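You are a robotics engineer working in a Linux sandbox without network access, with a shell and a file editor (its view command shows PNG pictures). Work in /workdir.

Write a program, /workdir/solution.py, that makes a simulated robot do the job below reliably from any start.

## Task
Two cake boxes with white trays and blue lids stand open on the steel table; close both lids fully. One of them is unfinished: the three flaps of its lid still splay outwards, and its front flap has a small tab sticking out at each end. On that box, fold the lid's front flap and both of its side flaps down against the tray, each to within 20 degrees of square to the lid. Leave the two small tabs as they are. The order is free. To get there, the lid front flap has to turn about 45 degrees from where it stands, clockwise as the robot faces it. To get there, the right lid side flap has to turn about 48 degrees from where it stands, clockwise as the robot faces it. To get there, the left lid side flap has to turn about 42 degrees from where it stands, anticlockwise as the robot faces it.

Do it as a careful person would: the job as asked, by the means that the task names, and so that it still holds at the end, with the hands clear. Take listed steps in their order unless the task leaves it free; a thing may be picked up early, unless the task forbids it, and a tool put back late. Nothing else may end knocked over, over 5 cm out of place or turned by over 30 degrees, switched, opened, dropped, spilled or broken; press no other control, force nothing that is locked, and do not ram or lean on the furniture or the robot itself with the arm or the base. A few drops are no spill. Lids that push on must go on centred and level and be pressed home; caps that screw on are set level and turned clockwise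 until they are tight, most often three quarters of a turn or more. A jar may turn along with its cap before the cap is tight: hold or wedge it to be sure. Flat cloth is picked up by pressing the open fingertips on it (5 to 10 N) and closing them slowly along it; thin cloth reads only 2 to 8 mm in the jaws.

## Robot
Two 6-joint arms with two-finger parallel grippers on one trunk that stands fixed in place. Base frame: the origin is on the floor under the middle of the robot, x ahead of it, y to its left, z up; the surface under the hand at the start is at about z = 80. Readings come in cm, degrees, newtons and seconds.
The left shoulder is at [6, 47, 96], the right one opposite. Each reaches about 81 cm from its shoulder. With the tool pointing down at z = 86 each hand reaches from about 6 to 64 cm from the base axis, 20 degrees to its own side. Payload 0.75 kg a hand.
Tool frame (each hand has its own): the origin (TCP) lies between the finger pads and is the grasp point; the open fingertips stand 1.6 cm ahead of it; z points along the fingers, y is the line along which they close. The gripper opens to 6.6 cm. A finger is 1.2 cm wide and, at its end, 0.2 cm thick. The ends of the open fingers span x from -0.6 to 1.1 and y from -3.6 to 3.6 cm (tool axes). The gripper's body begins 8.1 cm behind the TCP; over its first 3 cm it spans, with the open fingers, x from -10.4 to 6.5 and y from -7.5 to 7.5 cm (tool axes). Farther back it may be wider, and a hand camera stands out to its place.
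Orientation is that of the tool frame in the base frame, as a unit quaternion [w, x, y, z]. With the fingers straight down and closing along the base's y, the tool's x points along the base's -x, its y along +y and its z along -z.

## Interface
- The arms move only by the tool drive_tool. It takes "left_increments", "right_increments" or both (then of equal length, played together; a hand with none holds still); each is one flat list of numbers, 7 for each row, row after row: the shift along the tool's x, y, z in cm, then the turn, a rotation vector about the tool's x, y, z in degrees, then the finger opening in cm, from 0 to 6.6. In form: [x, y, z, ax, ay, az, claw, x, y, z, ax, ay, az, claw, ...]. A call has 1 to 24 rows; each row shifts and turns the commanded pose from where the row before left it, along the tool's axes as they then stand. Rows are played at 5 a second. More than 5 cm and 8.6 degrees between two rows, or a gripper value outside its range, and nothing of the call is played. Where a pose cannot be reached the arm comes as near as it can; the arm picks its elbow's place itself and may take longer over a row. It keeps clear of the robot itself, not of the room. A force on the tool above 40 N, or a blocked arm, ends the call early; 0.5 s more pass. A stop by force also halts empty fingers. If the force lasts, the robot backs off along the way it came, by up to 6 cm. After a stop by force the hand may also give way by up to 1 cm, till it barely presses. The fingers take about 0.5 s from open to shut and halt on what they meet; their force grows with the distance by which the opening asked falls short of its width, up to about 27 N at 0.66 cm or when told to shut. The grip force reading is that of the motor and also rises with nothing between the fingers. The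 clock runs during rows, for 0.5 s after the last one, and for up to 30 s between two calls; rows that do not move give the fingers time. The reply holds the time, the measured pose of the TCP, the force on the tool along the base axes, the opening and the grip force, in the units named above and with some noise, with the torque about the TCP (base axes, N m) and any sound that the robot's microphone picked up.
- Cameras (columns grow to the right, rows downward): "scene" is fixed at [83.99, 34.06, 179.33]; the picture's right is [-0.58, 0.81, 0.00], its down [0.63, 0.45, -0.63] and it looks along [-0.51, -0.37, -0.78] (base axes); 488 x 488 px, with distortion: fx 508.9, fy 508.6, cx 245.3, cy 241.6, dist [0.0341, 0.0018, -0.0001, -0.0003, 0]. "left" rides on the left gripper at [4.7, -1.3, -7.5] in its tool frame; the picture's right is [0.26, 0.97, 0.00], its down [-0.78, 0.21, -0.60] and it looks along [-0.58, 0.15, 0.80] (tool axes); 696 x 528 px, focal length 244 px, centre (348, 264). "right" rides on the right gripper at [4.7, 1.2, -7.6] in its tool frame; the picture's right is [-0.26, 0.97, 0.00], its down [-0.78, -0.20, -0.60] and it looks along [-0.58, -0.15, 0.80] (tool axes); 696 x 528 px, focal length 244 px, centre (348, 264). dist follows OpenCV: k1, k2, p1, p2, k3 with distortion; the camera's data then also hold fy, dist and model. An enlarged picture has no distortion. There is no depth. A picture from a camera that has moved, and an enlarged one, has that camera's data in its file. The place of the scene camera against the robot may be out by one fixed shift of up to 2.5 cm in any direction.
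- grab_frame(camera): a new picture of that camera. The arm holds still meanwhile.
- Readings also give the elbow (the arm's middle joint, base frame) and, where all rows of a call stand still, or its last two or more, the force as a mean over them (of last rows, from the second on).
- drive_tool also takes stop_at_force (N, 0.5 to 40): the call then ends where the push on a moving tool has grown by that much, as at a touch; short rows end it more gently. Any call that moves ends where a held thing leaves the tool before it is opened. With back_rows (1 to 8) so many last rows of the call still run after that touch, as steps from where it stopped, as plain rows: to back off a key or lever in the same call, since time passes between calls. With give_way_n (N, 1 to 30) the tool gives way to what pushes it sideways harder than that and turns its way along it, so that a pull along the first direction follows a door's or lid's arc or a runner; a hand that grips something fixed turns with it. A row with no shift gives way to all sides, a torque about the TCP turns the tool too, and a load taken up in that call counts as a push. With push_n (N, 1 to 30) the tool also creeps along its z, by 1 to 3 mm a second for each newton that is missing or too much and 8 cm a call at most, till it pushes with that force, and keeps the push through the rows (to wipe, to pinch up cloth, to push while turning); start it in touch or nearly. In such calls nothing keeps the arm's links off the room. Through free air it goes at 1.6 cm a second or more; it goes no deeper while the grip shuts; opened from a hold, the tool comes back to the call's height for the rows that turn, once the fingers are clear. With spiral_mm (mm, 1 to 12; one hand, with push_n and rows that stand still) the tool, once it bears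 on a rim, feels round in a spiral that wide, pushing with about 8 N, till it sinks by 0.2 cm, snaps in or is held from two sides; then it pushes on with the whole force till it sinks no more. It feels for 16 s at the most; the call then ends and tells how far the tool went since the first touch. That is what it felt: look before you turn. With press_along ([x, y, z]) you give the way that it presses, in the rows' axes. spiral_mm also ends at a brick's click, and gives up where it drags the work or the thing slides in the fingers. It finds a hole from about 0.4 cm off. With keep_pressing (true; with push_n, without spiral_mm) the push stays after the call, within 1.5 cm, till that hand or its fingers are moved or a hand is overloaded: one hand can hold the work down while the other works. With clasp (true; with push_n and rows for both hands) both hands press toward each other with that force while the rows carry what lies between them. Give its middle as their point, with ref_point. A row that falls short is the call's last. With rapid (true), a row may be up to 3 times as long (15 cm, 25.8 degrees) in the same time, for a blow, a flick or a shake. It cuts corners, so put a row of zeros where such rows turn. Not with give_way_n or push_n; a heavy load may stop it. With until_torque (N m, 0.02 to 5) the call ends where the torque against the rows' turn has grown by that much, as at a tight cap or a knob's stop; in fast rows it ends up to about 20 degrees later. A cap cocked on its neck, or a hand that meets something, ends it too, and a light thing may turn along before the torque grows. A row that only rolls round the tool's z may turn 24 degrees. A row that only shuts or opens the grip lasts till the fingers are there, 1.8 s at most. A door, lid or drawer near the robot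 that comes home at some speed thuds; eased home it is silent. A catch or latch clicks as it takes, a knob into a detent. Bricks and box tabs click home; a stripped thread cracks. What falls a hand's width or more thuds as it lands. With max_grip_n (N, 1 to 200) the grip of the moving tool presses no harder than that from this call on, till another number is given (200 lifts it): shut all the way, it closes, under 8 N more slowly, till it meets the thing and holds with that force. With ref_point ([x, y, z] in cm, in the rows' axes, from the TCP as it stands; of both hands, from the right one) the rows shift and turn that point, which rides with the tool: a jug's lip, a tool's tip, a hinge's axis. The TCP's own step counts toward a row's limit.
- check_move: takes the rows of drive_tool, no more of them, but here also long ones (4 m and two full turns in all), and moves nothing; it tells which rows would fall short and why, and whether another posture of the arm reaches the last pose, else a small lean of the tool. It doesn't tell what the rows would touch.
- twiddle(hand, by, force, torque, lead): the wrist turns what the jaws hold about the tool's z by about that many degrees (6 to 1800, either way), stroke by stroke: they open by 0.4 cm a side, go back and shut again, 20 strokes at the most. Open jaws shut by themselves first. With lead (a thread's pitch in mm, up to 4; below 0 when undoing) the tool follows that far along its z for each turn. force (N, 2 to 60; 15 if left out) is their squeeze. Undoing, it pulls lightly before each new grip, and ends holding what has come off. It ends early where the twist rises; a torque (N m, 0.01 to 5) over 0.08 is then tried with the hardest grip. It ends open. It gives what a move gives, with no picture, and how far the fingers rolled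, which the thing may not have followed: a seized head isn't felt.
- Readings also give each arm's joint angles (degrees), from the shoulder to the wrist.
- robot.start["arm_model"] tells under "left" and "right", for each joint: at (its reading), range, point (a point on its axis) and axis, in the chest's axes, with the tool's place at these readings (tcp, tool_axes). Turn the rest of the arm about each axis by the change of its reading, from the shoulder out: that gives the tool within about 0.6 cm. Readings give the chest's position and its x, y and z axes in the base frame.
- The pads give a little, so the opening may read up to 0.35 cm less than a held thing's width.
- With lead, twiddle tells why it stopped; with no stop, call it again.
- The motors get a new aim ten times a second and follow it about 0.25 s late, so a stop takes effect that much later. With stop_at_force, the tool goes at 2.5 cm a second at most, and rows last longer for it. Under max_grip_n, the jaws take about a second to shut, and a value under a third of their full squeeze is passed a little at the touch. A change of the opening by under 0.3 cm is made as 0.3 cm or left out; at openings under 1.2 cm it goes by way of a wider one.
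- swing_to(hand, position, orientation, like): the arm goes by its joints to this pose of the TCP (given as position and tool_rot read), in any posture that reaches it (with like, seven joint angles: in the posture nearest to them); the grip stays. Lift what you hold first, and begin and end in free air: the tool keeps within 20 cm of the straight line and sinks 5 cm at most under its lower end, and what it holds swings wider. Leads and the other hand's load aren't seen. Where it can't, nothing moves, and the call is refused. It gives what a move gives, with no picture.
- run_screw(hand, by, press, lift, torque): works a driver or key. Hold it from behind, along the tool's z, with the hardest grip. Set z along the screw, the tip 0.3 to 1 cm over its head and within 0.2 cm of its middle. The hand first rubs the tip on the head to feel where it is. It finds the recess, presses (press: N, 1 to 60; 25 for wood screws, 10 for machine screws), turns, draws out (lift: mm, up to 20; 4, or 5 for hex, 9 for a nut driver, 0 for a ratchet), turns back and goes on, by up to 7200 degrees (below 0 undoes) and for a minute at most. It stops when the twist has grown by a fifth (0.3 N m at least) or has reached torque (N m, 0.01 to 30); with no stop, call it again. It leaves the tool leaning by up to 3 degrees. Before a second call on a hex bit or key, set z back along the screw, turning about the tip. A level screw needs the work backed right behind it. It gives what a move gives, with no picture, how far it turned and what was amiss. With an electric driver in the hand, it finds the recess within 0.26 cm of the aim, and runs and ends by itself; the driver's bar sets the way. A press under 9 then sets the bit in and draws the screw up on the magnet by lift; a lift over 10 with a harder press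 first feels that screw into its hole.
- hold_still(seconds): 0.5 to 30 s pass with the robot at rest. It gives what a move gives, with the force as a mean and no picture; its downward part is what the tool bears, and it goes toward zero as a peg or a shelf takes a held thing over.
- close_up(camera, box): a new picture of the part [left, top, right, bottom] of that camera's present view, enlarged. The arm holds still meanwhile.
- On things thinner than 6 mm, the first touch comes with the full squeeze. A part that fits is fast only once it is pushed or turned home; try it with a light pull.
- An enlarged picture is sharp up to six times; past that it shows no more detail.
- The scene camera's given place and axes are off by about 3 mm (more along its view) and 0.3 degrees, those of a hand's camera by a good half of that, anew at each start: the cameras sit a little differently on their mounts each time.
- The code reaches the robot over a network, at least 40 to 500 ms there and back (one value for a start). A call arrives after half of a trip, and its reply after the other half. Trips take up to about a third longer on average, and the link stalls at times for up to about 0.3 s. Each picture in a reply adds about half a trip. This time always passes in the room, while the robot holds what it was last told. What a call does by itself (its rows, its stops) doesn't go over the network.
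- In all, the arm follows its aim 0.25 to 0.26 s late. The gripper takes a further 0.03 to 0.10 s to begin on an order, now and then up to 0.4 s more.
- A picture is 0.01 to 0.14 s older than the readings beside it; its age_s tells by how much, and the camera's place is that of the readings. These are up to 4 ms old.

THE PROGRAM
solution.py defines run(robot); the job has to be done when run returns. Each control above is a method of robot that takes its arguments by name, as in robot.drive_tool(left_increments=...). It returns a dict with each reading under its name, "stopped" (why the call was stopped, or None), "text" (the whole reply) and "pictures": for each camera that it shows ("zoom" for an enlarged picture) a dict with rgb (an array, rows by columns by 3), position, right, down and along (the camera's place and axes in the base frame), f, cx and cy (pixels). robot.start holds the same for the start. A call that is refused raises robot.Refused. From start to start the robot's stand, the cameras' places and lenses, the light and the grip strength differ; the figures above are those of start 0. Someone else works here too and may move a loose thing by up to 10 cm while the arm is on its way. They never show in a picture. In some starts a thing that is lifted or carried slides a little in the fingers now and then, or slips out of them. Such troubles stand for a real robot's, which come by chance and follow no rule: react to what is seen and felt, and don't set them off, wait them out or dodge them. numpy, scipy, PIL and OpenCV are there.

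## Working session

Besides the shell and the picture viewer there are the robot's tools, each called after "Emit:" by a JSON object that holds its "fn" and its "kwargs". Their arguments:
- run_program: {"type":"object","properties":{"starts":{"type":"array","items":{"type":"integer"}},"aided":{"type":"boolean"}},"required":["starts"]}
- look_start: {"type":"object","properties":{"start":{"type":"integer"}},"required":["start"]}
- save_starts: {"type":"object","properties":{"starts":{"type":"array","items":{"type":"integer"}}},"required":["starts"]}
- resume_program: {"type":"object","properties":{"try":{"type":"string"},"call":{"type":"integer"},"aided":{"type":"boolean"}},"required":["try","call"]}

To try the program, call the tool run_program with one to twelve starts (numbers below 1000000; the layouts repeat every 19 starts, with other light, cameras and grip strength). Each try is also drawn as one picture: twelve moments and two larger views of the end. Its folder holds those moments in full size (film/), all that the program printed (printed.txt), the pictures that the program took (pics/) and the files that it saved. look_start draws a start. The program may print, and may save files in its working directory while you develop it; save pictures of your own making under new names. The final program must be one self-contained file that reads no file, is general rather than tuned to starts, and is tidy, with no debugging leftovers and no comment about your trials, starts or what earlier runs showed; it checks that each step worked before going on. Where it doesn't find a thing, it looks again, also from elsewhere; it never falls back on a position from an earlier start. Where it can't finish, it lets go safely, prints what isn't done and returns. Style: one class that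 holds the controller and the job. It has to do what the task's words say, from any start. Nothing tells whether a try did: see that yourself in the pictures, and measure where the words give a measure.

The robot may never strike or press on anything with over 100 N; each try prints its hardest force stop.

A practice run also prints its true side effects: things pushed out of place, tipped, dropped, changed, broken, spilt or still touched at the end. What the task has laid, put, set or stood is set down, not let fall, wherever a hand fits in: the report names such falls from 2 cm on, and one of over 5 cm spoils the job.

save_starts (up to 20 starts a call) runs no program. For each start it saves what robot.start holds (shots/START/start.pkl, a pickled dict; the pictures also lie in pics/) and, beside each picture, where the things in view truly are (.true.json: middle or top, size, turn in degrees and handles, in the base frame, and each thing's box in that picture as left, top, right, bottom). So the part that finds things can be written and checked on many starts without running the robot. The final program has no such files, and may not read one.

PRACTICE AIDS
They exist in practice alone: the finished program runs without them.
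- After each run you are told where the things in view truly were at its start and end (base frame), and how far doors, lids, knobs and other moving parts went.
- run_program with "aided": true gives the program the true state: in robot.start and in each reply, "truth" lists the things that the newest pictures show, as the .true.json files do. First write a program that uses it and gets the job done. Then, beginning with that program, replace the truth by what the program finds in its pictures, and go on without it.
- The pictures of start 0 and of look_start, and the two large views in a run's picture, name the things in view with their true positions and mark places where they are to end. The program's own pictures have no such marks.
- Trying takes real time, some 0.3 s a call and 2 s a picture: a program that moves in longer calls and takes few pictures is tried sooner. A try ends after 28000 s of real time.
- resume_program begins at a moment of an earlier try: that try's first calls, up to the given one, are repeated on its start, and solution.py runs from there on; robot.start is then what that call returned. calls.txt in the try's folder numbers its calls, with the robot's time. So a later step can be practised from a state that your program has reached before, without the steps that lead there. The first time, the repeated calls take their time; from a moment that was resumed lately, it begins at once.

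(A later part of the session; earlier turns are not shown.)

```bash
cd /workdir; sed -n 640,960p dev/main.py; cat dev/wrap.py; cat dev/fault.py
```

```text
            raise RuntimeError("the hands cannot reach the flap and hold the box together")
        return min(plans, key=lambda plan: plan[0])[1:]

    def rank_folds(self, hand, flap):
        """Paths that lead down beside the flap, along its arc, home against the tray, out and away."""
        places = [-6, -3, 3, 6] if flap == FRONT else [-4, -2, 0, 2, 4, 6]
        place, lean, skew, roll = grid(places, [27, 33, 40], range(-30, 31, 10), range(-60, 61, 30))
        cost = (place / 8) ** 2 + ((lean - 38) / 15) ** 2 + (skew / 40) ** 2 + (roll / 90) ** 2
        start = min(self.boxes[UNFINISHED, flap], 75)
        arc = [(angle, 0.7, 0) for angle in np.linspace(start, 80, int((80 - start) / 12) + 2)]
        stations = [(start, 3, 6), (start, 2, 0), *arc, (90, 0.15 - 0.15 * self.tries[UNFINISHED, flap], 0), (90, 3, 0.5), (90, 5, 9)]
        states, tips = self.waypoints(UNFINISHED, flap, place, np.full(len(place), 4.6), stations)
        _, along, _, out = self.frames(states[-1], UNFINISHED)[flap - LID]
        directions = unit(-UP - np.tan(np.radians(lean))[:, None] * out + np.tan(np.radians(skew))[:, None] * along)
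        tools = self.tool_frames(hand, tips[:, -1], directions, roll)
        tips += FINGER_HALF * np.abs(tools[:, None, :, 0] @ out)[..., None] * out
        return self.rank(hand, tips, tools, cost, UNFINISHED, states)

    def rank_holds(self, hand):
        """Paths that lead from above the shut lid to near it and onto it."""
        side, radius, tilt, swing = grid([-8, -6, -3, 0, 3, 6, 8], [7, 10, 13, 16], range(10, 51, 10), [-30, 0, 30])
        cost = (side / 8) ** 2 + ((radius - 12) / 8) ** 2 + ((tilt - 15) / 40) ** 2 + (swing / 60) ** 2
        states, tips = self.waypoints(UNFINISHED, LID, side, radius, [(0, 6, 0), (0, 1.2, 0), (0, 0, 0)])
        tools = self.tools_from_above(hand, tips[:, -1], tilt, swing)
        return self.rank(hand, tips, tools, cost, UNFINISHED, states, self.posture(OTHER[hand]))

    def waypoints(self, kind, part, along, away, stations):
        """States and fingertip places for points of a panel; a station is its angle, a lift off it and a rise."""
        states = [self.altered(self.state, kind, part, angle) for angle, _, _ in stations]
        tips = []
        for state, (_, lift, rise) in zip(states, stations):
            frame = self.frames(state, kind)[part - LID]
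            tips.append(frame[0] + np.c_[along, away] @ frame[1:3] + lift * frame[3] + rise * UP)
        return states, np.stack(tips, 1)

    @staticmethod
    def pointing(bearing, tilt):
        (c, s), (down, out) = cos_sin(bearing), cos_sin(tilt)
        return np.stack([out * c, out * s, -down], -1)

    def tools_from_above(self, hand, tips, tilt, swing):
        away = tips - self.arms[hand].points[1]
        directions = self.pointing(np.degrees(np.arctan2(away[:, 1], away[:, 0])) + swing, tilt)
        return self.tool_frames(hand, tips, directions, 0 * tilt)

    def tool_frames(self, hand, tips, directions, rolls):
        across = np.cross(UP, tips - self.arms[hand].points[1])
        y = unit(across - directions * np.sum(across * directions, -1, keepdims=True))
        return np.stack([np.cross(y, directions), y, directions], -1) @ turn(np.radians(rolls)[:, None] * UP)

    def rank(self, hand, tips, tools, cost, kind=None, states=(), shun=None):
        """The best of the options (waypoints, one tool frame, a cost) as joint paths, with their costs.

        The fingertips are to work on this kind of box, which passes through these states; shun is a posture of the
        other arm to keep away from.
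        """
        paths, good = self.reach(hand, tips, np.broadcast_to(tools[:, None], tips.shape + (3,)))
        paths, cost = paths[good], cost[good]
        room = self.clearance(hand, paths, self.placed - {kind}, shun).min(1)
        cost = cost + 2 * np.maximum(0, 3 - room) + 0.05 * np.maximum(0, 50 - np.degrees(paths[..., 2]).min(1))
        centres, radii = self.balls(hand, paths)
        wanted = radii + np.r_[-9, -9, -9, 0.3, 1.0, np.full(len(radii) - 5, 2.5)]
        crowding = np.zeros(len(paths))
        for i, state in enumerate(states):
            crowding = np.maximum(crowding, (wanted - self.box_distance(state, kind, centres[:, i])).max(1))
        cost = cost + 2 * crowding
        order = [i for i in np.argsort(cost) if room[i] > 0.3 and crowding[i] < 2][:80]
        return paths[order], cost[order]

    def reach(self, hand, tips, tools):
        """Joint paths for these options, and which of them the arm can follow at ease."""
        arm = self.arms[hand]
        wrist, now = tips - 21.5 * tools[..., 2] - arm.points[1], arm.points[4] - arm.points[1]
        seed = np.zeros(tips.shape[:-1] + (6,)) + np.radians([0, 10, 85, 0, 60, 0])
        seed[..., 0] = arm.at[0] + (np.arctan2(wrist[..., 1], wrist[..., 0]) - np.arctan2(now[1], now[0])) * arm.axes[0, 2]
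        joints, error = self.inverse(hand, tips, tools, seed)
        motors = np.degrees(joints) - self.state[ERROR[hand]]
        low, high = np.degrees(arm.limits)
        good = ((error < 0.1) & (np.minimum(motors - low, high - motors).min(-1) > 4)
                & (motors[..., 2] > 28) & (motors[..., 4] > 12) & (np.abs(motors[..., 3]) < 100))
        return joints, good.all(1)

    def clearance(self, hand, joints, kinds, shun):
        """How far the arm stays from the table, these boxes and the other arm."""
        centres, radii = self.balls(hand, joints)
        gap = centres[..., 2] - self.state[TABLE]
        for kind in kinds:
            gap = np.minimum(gap, self.box_distance(self.state, kind, centres))
        gap = gap - radii
        if shun is not None:
            gap = np.minimum(gap, self.arm_gap(centres, radii, OTHER[hand], shun))
        return gap.min(-1)

    def arm_gap(self, centres, radii, hand, postures):
        """How far each of these balls stays from that arm in those postures, less a margin."""
        others, other_radii = self.balls(hand, np.atleast_2d(postures))
        others, other_radii = others.reshape(-1, 3), np.tile(other_radii, len(others))
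        squares = np.sum(centres ** 2, -1)[..., None] - 2 * centres @ others.T + np.sum(others ** 2, -1)
        return (np.sqrt(np.maximum(squares, 0)) - other_radii).min(-1) - radii - 1.5

    # ---------------------------------------------------------------- moving

    def call(self, control, **arguments):
        reply = control(**arguments)
        self.readings.update(reply)
        return reply

    def travel(self, hand, goal, opening):
        """Goes through free air by the shortest of many bent joint paths that keeps clear of everything."""
        start, shun = self.posture(hand), self.posture(OTHER[hand])
        ends = self.clearance(hand, np.array([start, goal]), self.placed, shun)
        share = np.linspace(0, 1, 25)
        wanted = np.minimum(4.0, np.minimum(ends[0] + 20 * share, ends[1] + 20 * (1 - share)) - 0.3)
        bends = self.random.normal(size=(300, 2, 6)) * np.radians([25, 30, 30, 0, 30, 0])
        bends *= np.linspace(0, 1, len(bends))[:, None, None]
        waves = np.stack([np.sin(np.pi * share), 0.5 * np.sin(2 * np.pi * share)], 1)
        paths = start + share[:, None] * (goal - start) + waves @ bends
        low, high = self.arms[hand].limits + np.radians(self.state[ERROR[hand]])
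        low = np.minimum(low + np.radians([3, 3, 22, 3, 112, 3]), np.minimum(start, goal) - 1e-6)
        high = np.maximum(high - np.radians(3), np.maximum(start, goal) + 1e-6)
        paths = paths[((paths >= low) & (paths <= high)).all((1, 2))]
        lack = np.maximum(0, wanted - self.clearance(hand, paths, self.placed, shun)).max(1)
        length = np.linalg.norm(np.diff(paths, axis=1), axis=2).sum(1)
        best = np.argmin(10 * lack + length)
        if lack[best] > 2:
            raise RuntimeError(f"the {hand} hand has no clear way")
        stride = int(np.ceil(25 / (1 + np.degrees(length[best]) / 6)))
        self.drive(hand, paths[best][::-stride][::-1], 4.0, opening=opening)

    def drive(self, hand, path, step, free=True, opening=None):
        """Follows a joint path in rows of at most step cm, commanding beyond it by the joints' sag and friction.

        Where the hand ends free of any load, what it falls short by is taken as sag.
        """
        arm = self.arms[hand]
        joints = self.fill(hand, [self.read_joints(hand), *(path - np.radians(self.state[ERROR[hand]]))], step)
        arm.opening = arm.opening if opening is None else opening
        rows = []
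        for before, after in zip(joints, joints[1:]):
            arm.sense = np.clip(arm.sense + (after - before) / np.radians(0.1), -1, 1)
            tip, tool = arm.aim
            arm.aim = new_tip, new_tool = self.forward(hand, after + arm.sag + arm.sense * self.dead_band(hand, after))[:2]
            shift = tool.T @ (new_tip - TIP * new_tool[:, 2] - tip + TIP * tool[:, 2])
            twist = turn_vector(tool.T @ new_tool)
            parts = int(max(np.linalg.norm(shift) / 4.8, np.degrees(np.linalg.norm(twist)) / 8.3)) + 1
            rows += [[*(turn(twist * part / parts).T @ shift / parts), *np.degrees(twist / parts), arm.opening]
                     for part in range(parts)]
        self.play(hand, rows)
        if free:
            arm.sag = arm.sag + 0.8 * (joints[-1] - self.read_joints(hand))

    def fill(self, hand, path, step):
        filled = [path[0][None]]
        for start, end in zip(path, path[1:]):
            tips, tools, _, _ = self.forward(hand, np.linspace(start, end, 5))
            length = np.linalg.norm(np.diff(tips, axis=0), axis=1).max()
            angle = np.linalg.norm(turn_vector(tools[1:] @ tools[:-1].swapaxes(1, 2)), axis=1).max()
            filled.append(np.linspace(start, end, int(4 * max(length / step, np.degrees(angle) / 4.5)) + 2)[1:])
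        return np.concatenate(filled)

    def dead_band(self, hand, joints):
        """How far each joint trails its command by friction; the shoulder's grows with its load."""
        points = self.forward(hand, joints)[2]
        return np.radians([0.17, 0.3 + 0.017 * np.linalg.norm((points[4] - points[1])[:2]), 0.42, 0.05, 0.2, 0.13])

    def play(self, hand, rows, **options):
        arm = self.arms[hand]
        for first in range(0, len(rows), 24):
            increments = {f"{hand}_increments": np.ravel(rows[first:first + 24]).astype(float).tolist()}
            reply = self.call(self.robot.drive_tool, **increments, **options)
            if reply["stopped"] or "out of reach" in reply["text"]:
                arm.aim, arm.sag, arm.sense = self.read_pose(hand), np.zeros(6), np.zeros(6)
                raise RuntimeError(f"the {hand} hand was stopped ({reply['stopped'] or 'out of reach'})")

    def miss(self, hand, goal):
        return self.forward(hand, self.posture(hand))[0] - self.forward(hand, goal)[0]

    def settle(self, hand, goal):
        for _ in range(3):
            if np.linalg.norm(self.miss(hand, goal)) > 0.3:
                self.drive(hand, [goal], 1.5)

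    def press_lid(self, hand, keep):
        """Lets the fingertips down onto a lid until they bear on it lightly, and checks that it is there and shut."""
        arm = self.arms[hand]
        before = self.read_pose(hand)[0]
        self.play(hand, [[0] * 6 + [SHUT]] * 10, push_n=4 if keep else 3, keep_pressing=keep,
                  press_along=(arm.aim[1].T @ -UP).tolist())
        arm.aim = arm.aim[0] + self.read_pose(hand)[0] - before - 1.5 * UP, arm.aim[1]
        height = self.forward(hand, self.posture(hand))[0][2] - self.state[TABLE] - TRAY_HEIGHT
        if abs(height) > 1.5:
            raise RuntimeError(f"the {hand} hand came to rest {height:+.1f} cm from the height of a shut lid")

    def lift_off(self, hand, goal):
        """Rises after a press, which has moved the commanded pose by an amount that only now shows."""
        arm = self.arms[hand]
        self.drive(hand, [goal], 1.5, free=False)
        arm.aim = arm.aim[0] + self.miss(hand, goal), arm.aim[1]
        self.settle(hand, goal)

    def withdraw(self):
        """Backs each hand that is at work out along its fingers, the lower one first."""
        for hand in sorted(HANDS, key=lambda hand: self.read_pose(hand)[0][2]):
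            arm = self.arms[hand]
            if arm.opening == SHUT:
                tip, tool, _, _ = self.forward(hand, self.posture(hand))
                goal = self.inverse(hand, tip - 8 * tool[:, 2], tool, self.posture(hand))[0]
                try:
                    self.lift_off(hand, goal)
                except (RuntimeError, self.robot.Refused) as trouble:
                    print(f"The {hand} hand could not back out fully: {trouble}.")

    # ---------------------------------------------------------------- kinematics

    def arm_model(self, hand):
        """The arm's geometry in the base frame, and what the controller keeps of its commands."""
        model = self.robot.start["arm_model"][hand]
        chest, axes = np.array(self.readings["chest position"]), np.array(self.readings["chest axes"])
        used = np.linalg.norm(model["axis"], axis=1) > 0.5
        tool = turn(turn_vector((np.array(model["tool_axes"]) @ axes).T))
        return SimpleNamespace(
            used=used, at=np.radians(model["at"])[used], limits=np.radians(model["range"])[used].T,
            points=chest + np.array(model["point"])[used] @ axes, axes=unit(np.array(model["axis"])[used] @ axes),
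            tool=tool, tip=chest + np.array(model["tcp"]) @ axes + TIP * tool[:, 2],
            aim=self.read_pose(hand), sag=np.zeros(6), sense=np.zeros(6), opening=self.readings[f"{hand}_grip_width"])

    def forward(self, hand, joints):
        """The fingertips' place, the tool's axes, and each joint's place and axis."""
        arm = self.arms[hand]
        steps = turn((joints - arm.at)[..., None] * arm.axes)
        rot, shift = np.broadcast_to(np.eye(3), joints.shape[:-1] + (3, 3)), np.zeros(joints.shape[:-1] + (3,))
        points, axes = [], []
        for j, (point, axis) in enumerate(zip(arm.points, arm.axes)):
            points.append(rot @ point + shift)
            axes.append(rot @ axis)
            rot = rot @ steps[..., j, :, :]
            shift = points[-1] - rot @ point
        return rot @ arm.tip + shift, rot @ arm.tool, np.stack(points, -2), np.stack(axes, -2)

    def inverse(self, hand, tip, tool, seed):
        """The joints nearest to the seed for this pose, and the error that is left."""
        joints = seed
        for _ in range(25):
            at, rot, points, axes = self.forward(hand, joints)
            error = np.concatenate([tip - at, 20 * turn_vector(tool @ rot.swapaxes(-1, -2))], -1)
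            if np.abs(error).max() < 0.005:
                break
            slope = np.concatenate([np.cross(axes, at[..., None, :] - points), 20 * axes], -1)
            step = np.linalg.solve(slope @ slope.swapaxes(-1, -2) + np.eye(6), slope @ error[..., None])[..., 0]
            step /= np.maximum(1, np.abs(step).max(-1, keepdims=True) / 0.4)
            joints = np.clip(joints + step, *self.arms[hand].limits)
        return joints, np.linalg.norm(error, axis=-1)

    def read_pose(self, hand):
        """The fingertips' place and the tool's axes as the motors tell them."""
        tool = Rotation.from_quat(np.roll(self.readings[f"{hand}_tool_rot"], -1)).as_matrix()
        return np.array(self.readings[f"{hand}_position"]) + TIP * tool[:, 2], tool

    def read_joints(self, hand):
        seed = np.radians(self.readings[f"{hand}_joint angles"])[self.arms[hand].used]
        return self.inverse(hand, *self.read_pose(hand), seed)[0]

    def posture(self, hand):
        """The joints as they truly stand: the readings with the offsets that the cameras have shown."""
        return self.read_joints(hand) + np.radians(self.state[ERROR[hand]])

    def balls(self, hand, joints):
        """Centres and radii of the balls that stand for the hand and the forearm."""
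        tip, tool, points, _ = self.forward(hand, joints)
        on_hand = tip[..., None, :] + HAND_BALLS[:, :3] @ tool.swapaxes(-1, -2)
        share = np.linspace(0.15, 1, 7)[:, None]
        on_forearm = points[..., 4:5, :] * (1 - share) + points[..., 2:3, :] * share
        return np.concatenate([on_hand, on_forearm], -2), np.r_[HAND_BALLS[:, 3], np.full(len(share), 4.0)]


def run(robot):
    BoxCloser(robot).run()


# ---- development wrapper
import pickle, time
np.set_printoptions(precision=1, suppress=True, linewidth=220)
class Dev(BoxCloser):
    def __init__(self, robot):
        super().__init__(robot)
        self.T = {}; self.data = []; self.note(robot.start); self.tag = 'first'; self.step = None; self.log = []
    def note(self, r):
        self.seen = set()
        for t in r.get('truth') or []:
            self.T[t['name']] = t; self.seen.add(t['name'])
    def true_boxes(self):
        T = self.T; B = np.zeros((2, 7))
        if 'lid' not in T: return B
        for k, n in enumerate(('box lid', 'lid')):
            t = T[n]; ax = np.array(t['axis']) * (1 if k == 0 else -1)
            yaw = np.degrees(np.arctan2(-ax[0], ax[1]))
            c, s = cos_sin(yaw)
            B[k, :3] = t['pivot'][0] - TRAY_HALF * c, t['pivot'][1] - TRAY_HALF * s, yaw
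        B[0, 3:] = T['box lid']['now'], 90, 90, 90
        B[1, 3:] = 89.1 - T['lid']['now'], *(T.get(n, {'now': 0})['now'] for n in ('lid front flap', 'left lid side flap', 'right lid side flap'))
        return B
    def call(self, control, **k):
        r = super().call(control, **k); self.note(r)
        if any('increments' in a for a in k):
            h = 'left' if 'left_increments' in k else 'right'
            self.log.append(dict(tag=self.tag, hand=h, t=r['t'], rows=len(k[h + '_increments']) // 7, force=r[h + '_contact_force'], tip=self.forward(h, self.posture(h))[0],
                                 read=self.read_pose(h)[0], aim=self.arms[h].aim[0], joints=self.read_joints(h), true=self.true_boxes(), text=r['text'], opts={a: v for a, v in k.items() if 'increments' not in a}))
        return r
    def take_picture(self, c):
        self.pics['zoom' if c == 'scene' else c] = p = super().take_picture(c); return p
    def fit(self, *a):
        self.nfit += 1; self.last = super().fit(*a); return self.last
    def look(self, cameras, angles_changed=True):
        self.pics = {}; self.nfit = 0; before = self.state.copy(), self.spread.copy(), set(self.placed), set(self.calibrated), dict(self.tries)
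        c = super().look(cameras, angles_changed); f = self.last; B = self.true_boxes()
        tag = ('' if angles_changed else 'pre') + self.tag
        self.data.append(dict(tag=tag, step=self.step if angles_changed else None, pics=self.pics, true=B, before=before, after=self.state.copy(), readings={k: v for k, v in self.readings.items() if k != 'pictures'}, opening={h: self.arms[h].opening for h in HANDS}))
        E = self.boxes - B
        tabs = [self.T[n + ' lid tab']['now'] for n in HANDS] if self.T else ''
        print(tag[:8].ljust(8), 't%d' % self.readings['t'], len(c), self.nfit, (100 * f.met.sum(0) / np.maximum(1, f.due.sum(0))).astype(int), E[0, :4], E[1], *(('| true', B[0, 3].round(1), B[1], tabs) if angles_changed and self.T else ()))
        return c
    def shut_lid(self, kind):
        self.tag = 'lid' + 'AB'[kind]; self.step = kind, LID; super().shut_lid(kind)
    def fold_flap(self, flap):
        self.tag = {FRONT: 'front', LEFT: 'left', RIGHT: 'right'}[flap]; self.step = 1, flap; super().fold_flap(flap)
    def run(self):
        try: super().run()
        finally:
            pickle.dump((self.robot.start, self.data), open('data.pkl', 'wb')); pickle.dump(self.log, open('log.pkl', 'wb'))
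            print('max F', max([np.linalg.norm(l['force']).round(1) for l in self.log] + [0]), 'calls', len(self.log), 't', self.readings['t'])


def run(robot):
    Dev(robot).run()


class Fault(Dev):
    def __init__(self, robot):
        super().__init__(robot)
        p = robot.start['pictures']['scene']['position']
        self.mode = min(MODES, key=lambda m: np.linalg.norm(np.array(m[0]) - p))[1]; print('MODE', self.mode)
        self.rs = np.random.default_rng(int(p[0] * 10)); self.hit = set()
    def take_picture(self, c):
        p = super().take_picture(c)
        if self.mode == 'blind' and c == 'scene': p['rgb'] = p['rgb'] * 0 + 100
        return p
    def shove(self, step):
        if self.mode == 'move' and self.tries[step] == 1 and step[1] in (LID, RIGHT):
            a = self.rs.uniform(0, 7); m = self.rs.uniform(3, 9); self.boxes[step[0], :2] += m * np.cos(a), m * np.sin(a); print('shove', np.array([m * np.cos(a), m * np.sin(a)]))
    def shut_lid(self, kind):
        self.shove((kind, LID)); super().shut_lid(kind)
    def fold_flap(self, flap):
        self.shove((1, flap)); super().fold_flap(flap)
    def drive(self, hand, path, step, **k):
        if self.mode == 'stop' and self.step not in self.hit and step in (0.15, 0.7):
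            self.hit.add(self.step); arm = self.arms[hand]
            if step == 0.7: super().drive(hand, path[:len(path) // 2], step, **k)
            raise RuntimeError('fake stop')
        super().drive(hand, path, step, **k)


def run(robot):
    Fault(robot).run()
```

Emit:
{"fn": "run_program", "kwargs": {"starts": [200,201,202,203,204,205], "aided": false}}

```text
start 200: the program ran to its end; ended at 209 s after 119 calls; force stops 0; side effects: none; picture: runs/015_start200/film.png
truly, at the start (base frame, cm): box lid middle [38.0, 24.0, 97.5], turned to 59.6 degrees (shut 0.0, open 110.0); lid middle [53.6, -8.0, 93.8], turned to 53.1 degrees (shut 90.0, open 0.0); lid front flap middle [42.2, -8.0, 99.1], turned to 45.0 degrees (shut 90.0, open 0.0); right lid side flap middle [52.2, -20.7, 92.0], turned to 42.0 degrees (shut 90.0, open 0.0); left lid side flap middle [52.1, 4.4, 91.8], turned to 48.0 degrees (shut 90.0, open 0.0); left lid tab middle [42.1, 5.1, 99.1], turned to 0.0 degrees (shut 90.0, open 0.0); right lid tab middle [42.1, -21.1, 99.1], turned to 0.0 degrees (shut 90.0, open 0.0); front wall flap middle [42.2, -8.0, 83.9], turned to 90.0 degrees (shut 90.0, open 0.0); front left tab middle [45.6, 1.7, 83.9], turned to 90.0 degrees (shut 90.0, open 0.0); front right tab middle [45.6, -17.7, 83.9], turned to 90.0 degrees (shut 90.0, open 0.0); cake box middle [36.0, 24.0, 84.0], turned -90.0 degrees; left wall flap middle [52.0, 1.8, 83.9], turned to 90.0 degrees (shut 90.0, open 0.0); right wall flap middle [52.0, -17.8, 83.9], turned to 90.0 degrees (shut 90.0, open 0.0); half folded box middle [52.0, -8.0, 80.0], turned -90.0 degrees; front right tab middle [53.3, 16.7, 80.0], turned to 0.0 degrees (shut 90.0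, open 0.0); front right tab middle [53.4, 17.8, 80.1], turned to 0.0 degrees (shut 90.0, open 0.0)
truly, at the end (base frame, cm): box lid middle [33.7, 24.0, 86.1], turned to -0.0 degrees (shut 0.0, open 110.0); lid middle [52.0, -8.0, 87.9], turned to 89.9 degrees (shut 90.0, open 0.0); lid front flap middle [41.8, -8.1, 84.4], turned to 85.5 degrees (shut 90.0, open 0.0); right lid side flap middle [52.0, -18.0, 84.5], turned to 92.0 degrees (shut 90.0, open 0.0); left lid side flap middle [52.0, 2.3, 84.5], turned to 86.3 degrees (shut 90.0, open 0.0); left lid tab middle [41.8, 5.0, 84.4], turned to 0.1 degrees (shut 90.0, open 0.0); right lid tab middle [41.9, -21.1, 84.4], turned to 0.1 degrees (shut 90.0, open 0.0); cake box middle [36.0, 24.0, 84.0], turned -90.0 degrees; right wall flap middle [52.3, -17.8, 83.9], turned to 90.0 degrees (shut 90.0, open 0.0); front right tab middle [53.3, 16.7, 80.0], turned to 0.0 degrees (shut 90.0, open 0.0); front right tab middle [53.4, 17.8, 80.1], turned to 0.0 degrees (shut 90.0, open 0.0); front wall flap middle [53.4, 30.9, 80.1], turned to 0.0 degrees (shut 90.0, open 0.0); back wall flap middle [62.0, -8.0, 84.0], turned to 90.5 degrees (shut 90.0, open 0.0)
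truly, parts that move: box lid turns from 0 (shut) to 110 (open) degrees: 59.6 at the start, -0 to 59.6 on the way, -0 at the end; lid turns from 90 (shut) to 0 (open) degrees: 53.1 at the start, 53.1 to 89.9 on the way, 89.9 at the end; lid front flap turns from 90 (shut) to 0 (open) degrees: 45 at the start, 45 to 85.5 on the way, 85.5 at the end; right lid side flap turns from 90 (shut) to 0 (open) degrees: 42 at the start, 42 to 92 on the way, 92 at the end; left lid side flap turns from 90 (shut) to 0 (open) degrees: 48 at the start, 48 to 86.3 on the way, 86.3 at the end; left lid tab turns from 90 (shut) to 0 (open) degrees: 0 at the start, 0 to 0.1 on the way, 0.1 at the end; right lid tab turns from 90 (shut) to 0 (open) degrees: 0 at the start, 0 to 0.1 on the way, 0.1 at the end; front wall flap turns from 90 (shut) to 0 (open) degrees: 90 at the start, 0 to 90.1 on the way, 0 at the end
Both lids are shut and the flaps are folded.

start 201: the program ran to its end; ended at 215 s after 113 calls; force stops 0; side effects: none; picture: runs/015_start201/film.png
truly, at the start (base frame, cm): box lid middle [38.0, 29.0, 97.5], turned to 59.6 degrees (shut 0.0, open 110.0); lid middle [53.6, -3.0, 93.8], turned to 53.1 degrees (shut 90.0, open 0.0); lid front flap middle [42.2, -3.0, 99.1], turned to 45.0 degrees (shut 90.0, open 0.0); right lid side flap middle [52.2, -15.7, 92.0], turned to 42.0 degrees (shut 90.0, open 0.0); left lid side flap middle [52.1, 9.4, 91.8], turned to 48.0 degrees (shut 90.0, open 0.0); left lid tab middle [42.1, 10.1, 99.1], turned to 0.0 degrees (shut 90.0, open 0.0); right lid tab middle [42.1, -16.1, 99.1], turned to 0.0 degrees (shut 90.0, open 0.0); front wall flap middle [42.2, -3.0, 83.9], turned to 90.0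 degrees (shut 90.0, open 0.0); cake box middle [36.0, 29.0, 84.0], turned -90.0 degrees; front right tab middle [45.6, -12.7, 83.9], turned to 90.0 degrees (shut 90.0, open 0.0); front left tab middle [45.6, 6.7, 83.9], turned to 90.0 degrees (shut 90.0, open 0.0); right wall flap middle [52.0, -12.8, 83.9], turned to 90.0 degrees (shut 90.0, open 0.0); left wall flap middle [52.0, 6.8, 83.9], turned to 90.0 degrees (shut 90.0, open 0.0); half folded box middle [52.0, -3.0, 80.0], turned -90.0 degrees; front right tab middle [53.3, 21.7, 80.0], turned to 0.0 degrees (shut 90.0, open 0.0); front right tab middle [53.4, 22.8, 80.1], turned to 0.0 degrees (shut 90.0, open 0.0)
truly, at the end (base frame, cm): box lid middle [33.6, 29.1, 86.1], turned to -0.0 degrees (shut 0.0, open 110.0); lid middle [51.6, -2.9, 87.9], turned to 89.5 degrees (shut 90.0, open 0.0); lid front flap middle [41.6, -2.9, 84.4], turned to 88.9 degrees (shut 90.0, open 0.0); right lid side flap middle [51.6, -13.1, 84.5], turned to 88.5 degrees (shut 90.0, open 0.0); left lid side flap middle [51.6, 7.3, 84.5], turned to 88.5 degrees (shut 90.0, open 0.0); right lid tab middle [41.6, -16.0, 84.4], turned to 0.1 degrees (shut 90.0, open 0.0); left lid tab middle [41.6, 10.2, 84.4], turned to 0.1 degrees (shut 90.0, open 0.0); cake box middle [35.9, 29.1, 84.0], turned -90.0 degrees; left wall flap middle [51.9, 6.9, 83.9], turned to 90.0 degrees (shut 90.0, open 0.0); front right tab middle [53.3, 21.7, 80.0], turned to 0.0 degrees (shut 90.0, open 0.0); front right tab middle [53.4, 22.8, 80.1], turned to 0.0 degrees (shut 90.0, open 0.0); front wall flap middle [53.4, 35.9, 80.1], turned to 0.0 degrees (shut 90.0, open 0.0); back wall flap middle [61.6, -2.9, 84.0], turned to 90.9 degrees (shut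 90.0, open 0.0)
truly, parts that move: box lid turns from 0 (shut) to 110 (open) degrees: 59.6 at the start, -0 to 59.6 on the way, -0 at the end; lid turns from 90 (shut) to 0 (open) degrees: 53.1 at the start, 53.1 to 89.6 on the way, 89.5 at the end; lid front flap turns from 90 (shut) to 0 (open) degrees: 45 at the start, 45 to 88.9 on the way, 88.9 at the end; right lid side flap turns from 90 (shut) to 0 (open) degrees: 42 at the start, 42 to 88.5 on the way, 88.5 at the end; left lid side flap turns from 90 (shut) to 0 (open) degrees: 48 at the start, 48 to 88.5 on the way, 88.5 at the end; left lid tab turns from 90 (shut) to 0 (open) degrees: 0 at the start, 0 to 0.1 on the way, 0.1 at the end; right lid tab turns from 90 (shut) to 0 (open) degrees: 0 at the start, 0 to 0.1 on the way, 0.1 at the end; front wall flap turns from 90 (shut) to 0 (open) degrees: 90 at the start, 0 to 90.1 on the way, 0 at the end
Both lids are shut and the flaps are folded.

start 202: the program ran to its end; ended at 216 s after 112 calls; force stops 0; side effects: none; picture: runs/015_start202/film.png
truly, at the start (base frame, cm): box lid middle [38.0, 24.0, 97.5], turned to 59.6 degrees (shut 0.0, open 110.0); lid middle [53.6, -8.0, 93.8], turned to 53.1 degrees (shut 90.0, open 0.0); lid front flap middle [42.2, -8.0, 99.1], turned to 45.0 degrees (shut 90.0, open 0.0); right lid side flap middle [52.2, -20.7, 92.0], turned to 42.0 degrees (shut 90.0, open 0.0); left lid side flap middle [52.1, 4.4, 91.8], turned to 48.0 degrees (shut 90.0, open 0.0); right lid tab middle [42.1, -21.1, 99.1], turned to 0.0 degrees (shut 90.0, open 0.0); left lid tab middle [42.1, 5.1, 99.1], turned to 0.0 degrees (shut 90.0, open 0.0); front wall flap middle [42.2, -8.0, 83.9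], turned to 90.0 degrees (shut 90.0, open 0.0); cake box middle [36.0, 24.0, 84.0], turned -90.0 degrees; front left tab middle [45.6, 1.7, 83.9], turned to 90.0 degrees (shut 90.0, open 0.0); right wall flap middle [52.0, -17.8, 83.9], turned to 90.0 degrees (shut 90.0, open 0.0); left wall flap middle [52.0, 1.8, 83.9], turned to 90.0 degrees (shut 90.0, open 0.0); half folded box middle [52.0, -8.0, 80.0], turned -90.0 degrees; front right tab middle [53.3, 16.7, 80.0], turned to 0.0 degrees (shut 90.0, open 0.0); front right tab middle [53.4, 17.8, 80.1], turned to 0.0 degrees (shut 90.0, open 0.0); back wall flap middle [61.7, -8.0, 84.0], turned to 90.9 degrees (shut 90.0, open 0.0)
truly, at the end (base frame, cm): box lid middle [33.6, 24.0, 86.1], turned to -0.0 degrees (shut 0.0, open 110.0); lid middle [51.7, -8.2, 87.9], turned to 90.6 degrees (shut 90.0, open 0.0); lid front flap middle [41.6, -8.2, 84.4], turned to 87.5 degrees (shut 90.0, open 0.0); right lid side flap middle [51.7, -18.2, 84.5], turned to 92.0 degrees (shut 90.0, open 0.0); left lid side flap middle [51.7, 1.9, 84.5], turned to 89.5 degrees (shut 90.0, open 0.0); right lid tab middle [41.6, -21.3, 84.4], turned to 0.1 degrees (shut 90.0, open 0.0); left lid tab middle [41.6, 4.9, 84.4], turned to 0.1 degrees (shut 90.0, open 0.0); cake box middle [36.0, 24.0, 84.0], turned -90.0 degrees; right wall flap middle [51.8, -18.0, 83.9], turned to 90.0 degrees (shut 90.0, open 0.0); left wall flap middle [51.8, 1.6, 83.9], turned to 90.0 degrees (shut 90.0, open 0.0); front right tab middle [53.3, 16.7, 80.0], turned to 0.0 degrees (shut 90.0, open 0.0); front right tab middle [53.4, 17.8, 80.1], turned to 0.0 degrees (shut 90.0, open 0.0); front wall flap middle [53.4, 30.9, 80.1], turned to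 0.0 degrees (shut 90.0, open 0.0); back wall flap middle [61.6, -8.2, 84.0], turned to 89.7 degrees (shut 90.0, open 0.0)
truly, parts that move: box lid turns from 0 (shut) to 110 (open) degrees: 59.6 at the start, -0 to 59.6 on the way, -0 at the end; lid turns from 90 (shut) to 0 (open) degrees: 53.1 at the start, 53.1 to 90.6 on the way, 90.6 at the end; lid front flap turns from 90 (shut) to 0 (open) degrees: 45 at the start, 45 to 87.5 on the way, 87.5 at the end; right lid side flap turns from 90 (shut) to 0 (open) degrees: 42 at the start, 42 to 92 on the way, 92 at the end; left lid side flap turns from 90 (shut) to 0 (open) degrees: 48 at the start, 48 to 89.5 on the way, 89.5 at the end; right lid tab turns from 90 (shut) to 0 (open) degrees: 0 at the start, 0 to 0.1 on the way, 0.1 at the end; left lid tab turns from 90 (shut) to 0 (open) degrees: 0 at the start, 0 to 0.1 on the way, 0.1 at the end; front wall flap turns from 90 (shut) to 0 (open) degrees: 90 at the start, 0 to 90.1 on the way, 0 at the end
Both lids are shut and the flaps are folded.

start 203: the program ran to its end; ended at 208 s after 111 calls; force stops 0; side effects: none; picture: runs/015_start203/film.png
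truly, at the start (base frame, cm): box lid middle [38.0, 29.0, 97.5], turned to 59.6 degrees (shut 0.0, open 110.0); lid middle [53.6, -3.0, 93.8], turned to 53.1 degrees (shut 90.0, open 0.0); lid front flap middle [42.2, -3.0, 99.1], turned to 45.0 degrees (shut 90.0, open 0.0); right lid side flap middle [52.2, -15.7, 92.0], turned to 42.0 degrees (shut 90.0, open 0.0); left lid side flap middle [52.1, 9.4, 91.8], turned to 48.0 degrees (shut 90.0, open 0.0); right lid tab middle [42.1, -16.1, 99.1], turned to 0.0 degrees (shut 90.0, open 0.0); left lid tab middle [42.1, 10.1, 99.1], turned to 0.0 degrees (shut 90.0, open 0.0); front wall flap middle [42.2, -3.0, 83.9], turned to 90.0 degrees (shut 90.0, open 0.0); front right tab middle [45.6, -12.7, 83.9], turned to 90.0 degrees (shut 90.0, open 0.0); front left tab middle [45.6, 6.7, 83.9], turned to 90.0 degrees (shut 90.0, open 0.0); cake box middle [36.0, 29.0, 84.0], turned -90.0 degrees; right wall flap middle [52.0, -12.8, 83.9], turned to 90.0 degrees (shut 90.0, open 0.0); left wall flap middle [52.0, 6.8, 83.9], turned to 90.0 degrees (shut 90.0, open 0.0); half folded box middle [52.0, -3.0, 80.0], turned -90.0 degrees; front right tab middle [53.3, 21.7, 80.0], turned to 0.0 degrees (shut 90.0, open 0.0); front right tab middle [53.4, 22.8, 80.1], turned to 0.0 degrees (shut 90.0, open 0.0)
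truly, at the end (base frame, cm): box lid middle [33.7, 29.0, 86.1], turned to -0.0 degrees (shut 0.0, open 110.0); lid middle [51.5, -3.2, 87.9], turned to 89.6 degrees (shut 90.0, open 0.0); lid front flap middle [41.4, -3.2, 84.4], turned to 87.7 degrees (shut 90.0, open 0.0); right lid side flap middle [51.5, -13.3, 84.5], turned to 89.3 degrees (shut 90.0, open 0.0); left lid side flap middle [51.5, 6.8, 84.5], turned to 92.0 degrees (shut 90.0, open 0.0); right lid tab middle [41.4, -16.3, 84.4], turned to 0.1 degrees (shut 90.0, open 0.0); left lid tab middle [41.4, 9.9, 84.4], turned to 0.1 degrees (shut 90.0, open 0.0); cake box middle [36.0, 29.0, 84.0], turned -90.0 degrees; left wall flap middle [51.7, 6.6, 83.9], turned to 90.0 degrees (shut 90.0, open 0.0); front right tab middle [53.3, 21.7, 80.0], turned to 0.0 degrees (shut 90.0, open 0.0); front right tab middle [53.4, 22.8, 80.1], turned to 0.0 degrees (shut 90.0, open 0.0); front wall flap middle [53.4, 35.9, 80.1], turned to 0.0 degrees (shut 90.0, open 0.0); back wall flap middle [61.5, -3.2, 84.0], turned to 90.7 degrees (shut 90.0, open 0.0)
truly, parts that move: box lid turns from 0 (shut) to 110 (open) degrees: 59.6 at the start, -0 to 59.6 on the way, -0 at the end; lid turns from 90 (shut) to 0 (open) degrees: 53.1 at the start, 53.1 to 89.6 on the way, 89.6 at the end; lid front flap turns from 90 (shut) to 0 (open) degrees: 45 at the start, 45 to 87.7 on the way, 87.7 at the end; right lid side flap turns from 90 (shut) to 0 (open) degrees: 42 at the start, 42 to 89.3 on the way, 89.3 at the end; left lid side flap turns from 90 (shut) to 0 (open) degrees: 48 at the start, 48 to 92 on the way, 92 at the end; right lid tab turns from 90 (shut) to 0 (open) degrees: 0 at the start, 0 to 0.1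 on the way, 0.1 at the end; left lid tab turns from 90 (shut) to 0 (open) degrees: 0 at the start, 0 to 0.1 on the way, 0.1 at the end; front wall flap turns from 90 (shut) to 0 (open) degrees: 90 at the start, 0 to 90 on the way, 0 at the end
Both lids are shut and the flaps are folded.

start 204: the program ran to its end; ended at 221 s after 112 calls; force stops 0; side effects: none; picture: runs/015_start204/film.png
truly, at the start (base frame, cm): box lid middle [38.0, 24.0, 97.5], turned to 59.6 degrees (shut 0.0, open 110.0); lid middle [53.6, -8.0, 93.8], turned to 53.1 degrees (shut 90.0, open 0.0); lid front flap middle [42.2, -8.0, 99.1], turned to 45.0 degrees (shut 90.0, open 0.0); right lid side flap middle [52.2, -20.7, 92.0], turned to 42.0 degrees (shut 90.0, open 0.0); left lid side flap middle [52.1, 4.4, 91.8], turned to 48.0 degrees (shut 90.0, open 0.0); right lid tab middle [42.1, -21.1, 99.1], turned to 0.0 degrees (shut 90.0, open 0.0); left lid tab middle [42.1, 5.1, 99.1], turned to 0.0 degrees (shut 90.0, open 0.0); front wall flap middle [42.2, -8.0, 83.9], turned to 90.0 degrees (shut 90.0, open 0.0); front right tab middle [45.6, -17.7, 83.9], turned to 90.0 degrees (shut 90.0, open 0.0); cake box middle [36.0, 24.0, 84.0], turned -90.0 degrees; front left tab middle [45.6, 1.7, 83.9], turned to 90.0 degrees (shut 90.0, open 0.0); right wall flap middle [52.0, -17.8, 83.9], turned to 90.0 degrees (shut 90.0, open 0.0); left wall flap middle [52.0, 1.8, 83.9], turned to 90.0 degrees (shut 90.0, open 0.0); half folded box middle [52.0, -8.0, 80.0], turned -90.0 degrees; front right tab middle [53.3, 16.7, 80.0], turned to 0.0 degrees (shut 90.0, open 0.0); front right tab middle [53.4, 17.8, 80.1], turned to 0.0 degrees (shut 90.0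, open 0.0)
truly, at the end (base frame, cm): box lid middle [33.7, 24.0, 86.1], turned to -0.0 degrees (shut 0.0, open 110.0); lid middle [51.9, -8.0, 87.9], turned to 89.9 degrees (shut 90.0, open 0.0); lid front flap middle [41.9, -8.0, 84.4], turned to 90.1 degrees (shut 90.0, open 0.0); right lid side flap middle [51.9, -17.9, 84.5], turned to 91.8 degrees (shut 90.0, open 0.0); left lid side flap middle [51.8, 2.0, 84.5], turned to 92.0 degrees (shut 90.0, open 0.0); right lid tab middle [42.0, -21.0, 84.4], turned to 0.1 degrees (shut 90.0, open 0.0); left lid tab middle [41.9, 5.1, 84.4], turned to 0.1 degrees (shut 90.0, open 0.0); cake box middle [36.0, 24.0, 84.0], turned -90.0 degrees; left wall flap middle [52.1, 1.8, 83.9], turned to 90.0 degrees (shut 90.0, open 0.0); front wall flap middle [42.3, -8.0, 83.9], turned to 90.5 degrees (shut 90.0, open 0.0); right wall flap middle [52.1, -17.8, 83.9], turned to 90.0 degrees (shut 90.0, open 0.0); front right tab middle [53.3, 16.7, 80.0], turned to 0.0 degrees (shut 90.0, open 0.0); front right tab middle [53.4, 17.8, 80.1], turned to 0.0 degrees (shut 90.0, open 0.0); front wall flap middle [53.4, 30.9, 80.1], turned to 0.0 degrees (shut 90.0, open 0.0); back wall flap middle [61.8, -7.9, 84.0], turned to 90.4 degrees (shut 90.0, open 0.0)
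truly, parts that move: box lid turns from 0 (shut) to 110 (open) degrees: 59.6 at the start, 0 to 59.6 on the way, -0 at the end; lid turns from 90 (shut) to 0 (open) degrees: 53.1 at the start, 53.1 to 89.9 on the way, 89.9 at the end; lid front flap turns from 90 (shut) to 0 (open) degrees: 45 at the start, 45 to 90.1 on the way, 90.1 at the end; right lid side flap turns from 90 (shut) to 0 (open) degrees: 42 at the start, 42 to 91.8 on the way, 91.8 at the end; left lid side flap turns from 90 (shut) to 0 (open) degrees: 48 at the start, 48 to 92 on the way, 92 at the end; right lid tab turns from 90 (shut) to 0 (open) degrees: 0 at the start, 0 to 0.1 on the way, 0.1 at the end; left lid tab turns from 90 (shut) to 0 (open) degrees: 0 at the start, 0 to 0.1 on the way, 0.1 at the end; front wall flap turns from 90 (shut) to 0 (open) degrees: 90 at the start, 0 to 90.1 on the way, 0 at the end
Both lids are shut and the flaps are folded.

start 205: the program ran to its end; ended at 221 s after 115 calls; force stops 0; side effects: none; picture: runs/015_start205/film.png
truly, at the start (base frame, cm): box lid middle [38.0, 29.0, 97.5], turned to 59.6 degrees (shut 0.0, open 110.0); lid middle [53.6, -3.0, 93.8], turned to 53.1 degrees (shut 90.0, open 0.0); lid front flap middle [42.2, -3.0, 99.1], turned to 45.0 degrees (shut 90.0, open 0.0); right lid side flap middle [52.2, -15.7, 92.0], turned to 42.0 degrees (shut 90.0, open 0.0); left lid side flap middle [52.1, 9.4, 91.8], turned to 48.0 degrees (shut 90.0, open 0.0); left lid tab middle [42.1, 10.1, 99.1], turned to 0.0 degrees (shut 90.0, open 0.0); right lid tab middle [42.1, -16.1, 99.1], turned to 0.0 degrees (shut 90.0, open 0.0); front wall flap middle [42.2, -3.0, 83.9], turned to 90.0 degrees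 (shut 90.0, open 0.0); front right tab middle [45.6, -12.7, 83.9], turned to 90.0 degrees (shut 90.0, open 0.0); front left tab middle [45.6, 6.7, 83.9], turned to 90.0 degrees (shut 90.0, open 0.0); cake box middle [36.0, 29.0, 84.0], turned -90.0 degrees; right wall flap middle [52.0, -12.8, 83.9], turned to 90.0 degrees (shut 90.0, open 0.0); left wall flap middle [52.0, 6.8, 83.9], turned to 90.0 degrees (shut 90.0, open 0.0); half folded box middle [52.0, -3.0, 80.0], turned -90.0 degrees; front right tab middle [53.3, 21.7, 80.0], turned to 0.0 degrees (shut 90.0, open 0.0); front right tab middle [53.4, 22.8, 80.1], turned to 0.0 degrees (shut 90.0, open 0.0)
truly, at the end (base frame, cm): box lid middle [33.7, 29.0, 86.1], turned to -0.0 degrees (shut 0.0, open 110.0); lid middle [51.6, -3.1, 87.9], turned to 89.5 degrees (shut 90.0, open 0.0); lid front flap middle [41.6, -3.1, 84.4], turned to 90.1 degrees (shut 90.0, open 0.0); right lid side flap middle [51.5, -13.2, 84.5], turned to 90.0 degrees (shut 90.0, open 0.0); left lid side flap middle [51.5, 6.9, 84.5], turned to 92.0 degrees (shut 90.0, open 0.0); left lid tab middle [41.6, 10.0, 84.4], turned to 0.1 degrees (shut 90.0, open 0.0); right lid tab middle [41.6, -16.2, 84.4], turned to 0.1 degrees (shut 90.0, open 0.0); cake box middle [36.0, 29.0, 84.0], turned -90.0 degrees; front wall flap middle [42.0, -3.1, 83.9], turned to 90.0 degrees (shut 90.0, open 0.0); left wall flap middle [51.8, 6.7, 83.9], turned to 90.0 degrees (shut 90.0, open 0.0); right wall flap middle [51.8, -12.9, 83.9], turned to 90.0 degrees (shut 90.0, open 0.0); front right tab middle [53.3, 21.7, 80.0], turned to 0.0 degrees (shut 90.0, open 0.0); front right tab middle [53.4, 22.8, 80.1], turned to 0.0 degrees (shut 90.0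, open 0.0); front wall flap middle [53.4, 35.9, 80.1], turned to 0.0 degrees (shut 90.0, open 0.0); back wall flap middle [61.6, -3.1, 84.0], turned to 90.9 degrees (shut 90.0, open 0.0)
truly, parts that move: box lid turns from 0 (shut) to 110 (open) degrees: 59.6 at the start, -0 to 59.6 on the way, -0 at the end; lid turns from 90 (shut) to 0 (open) degrees: 53.1 at the start, 53.1 to 89.5 on the way, 89.5 at the end; lid front flap turns from 90 (shut) to 0 (open) degrees: 45 at the start, 45 to 90.1 on the way, 90.1 at the end; right lid side flap turns from 90 (shut) to 0 (open) degrees: 42 at the start, 42 to 90 on the way, 90 at the end; left lid side flap turns from 90 (shut) to 0 (open) degrees: 48 at the start, 48 to 92 on the way, 92 at the end; left lid tab turns from 90 (shut) to 0 (open) degrees: 0 at the start, 0 to 0.1 on the way, 0.1 at the end; right lid tab turns from 90 (shut) to 0 (open) degrees: 0 at the start, 0 to 0.1 on the way, 0.1 at the end; front wall flap turns from 90 (shut) to 0 (open) degrees: 90 at the start, 0 to 90 on the way, 0 at the end
Both lids are shut and the flaps are folded.
```

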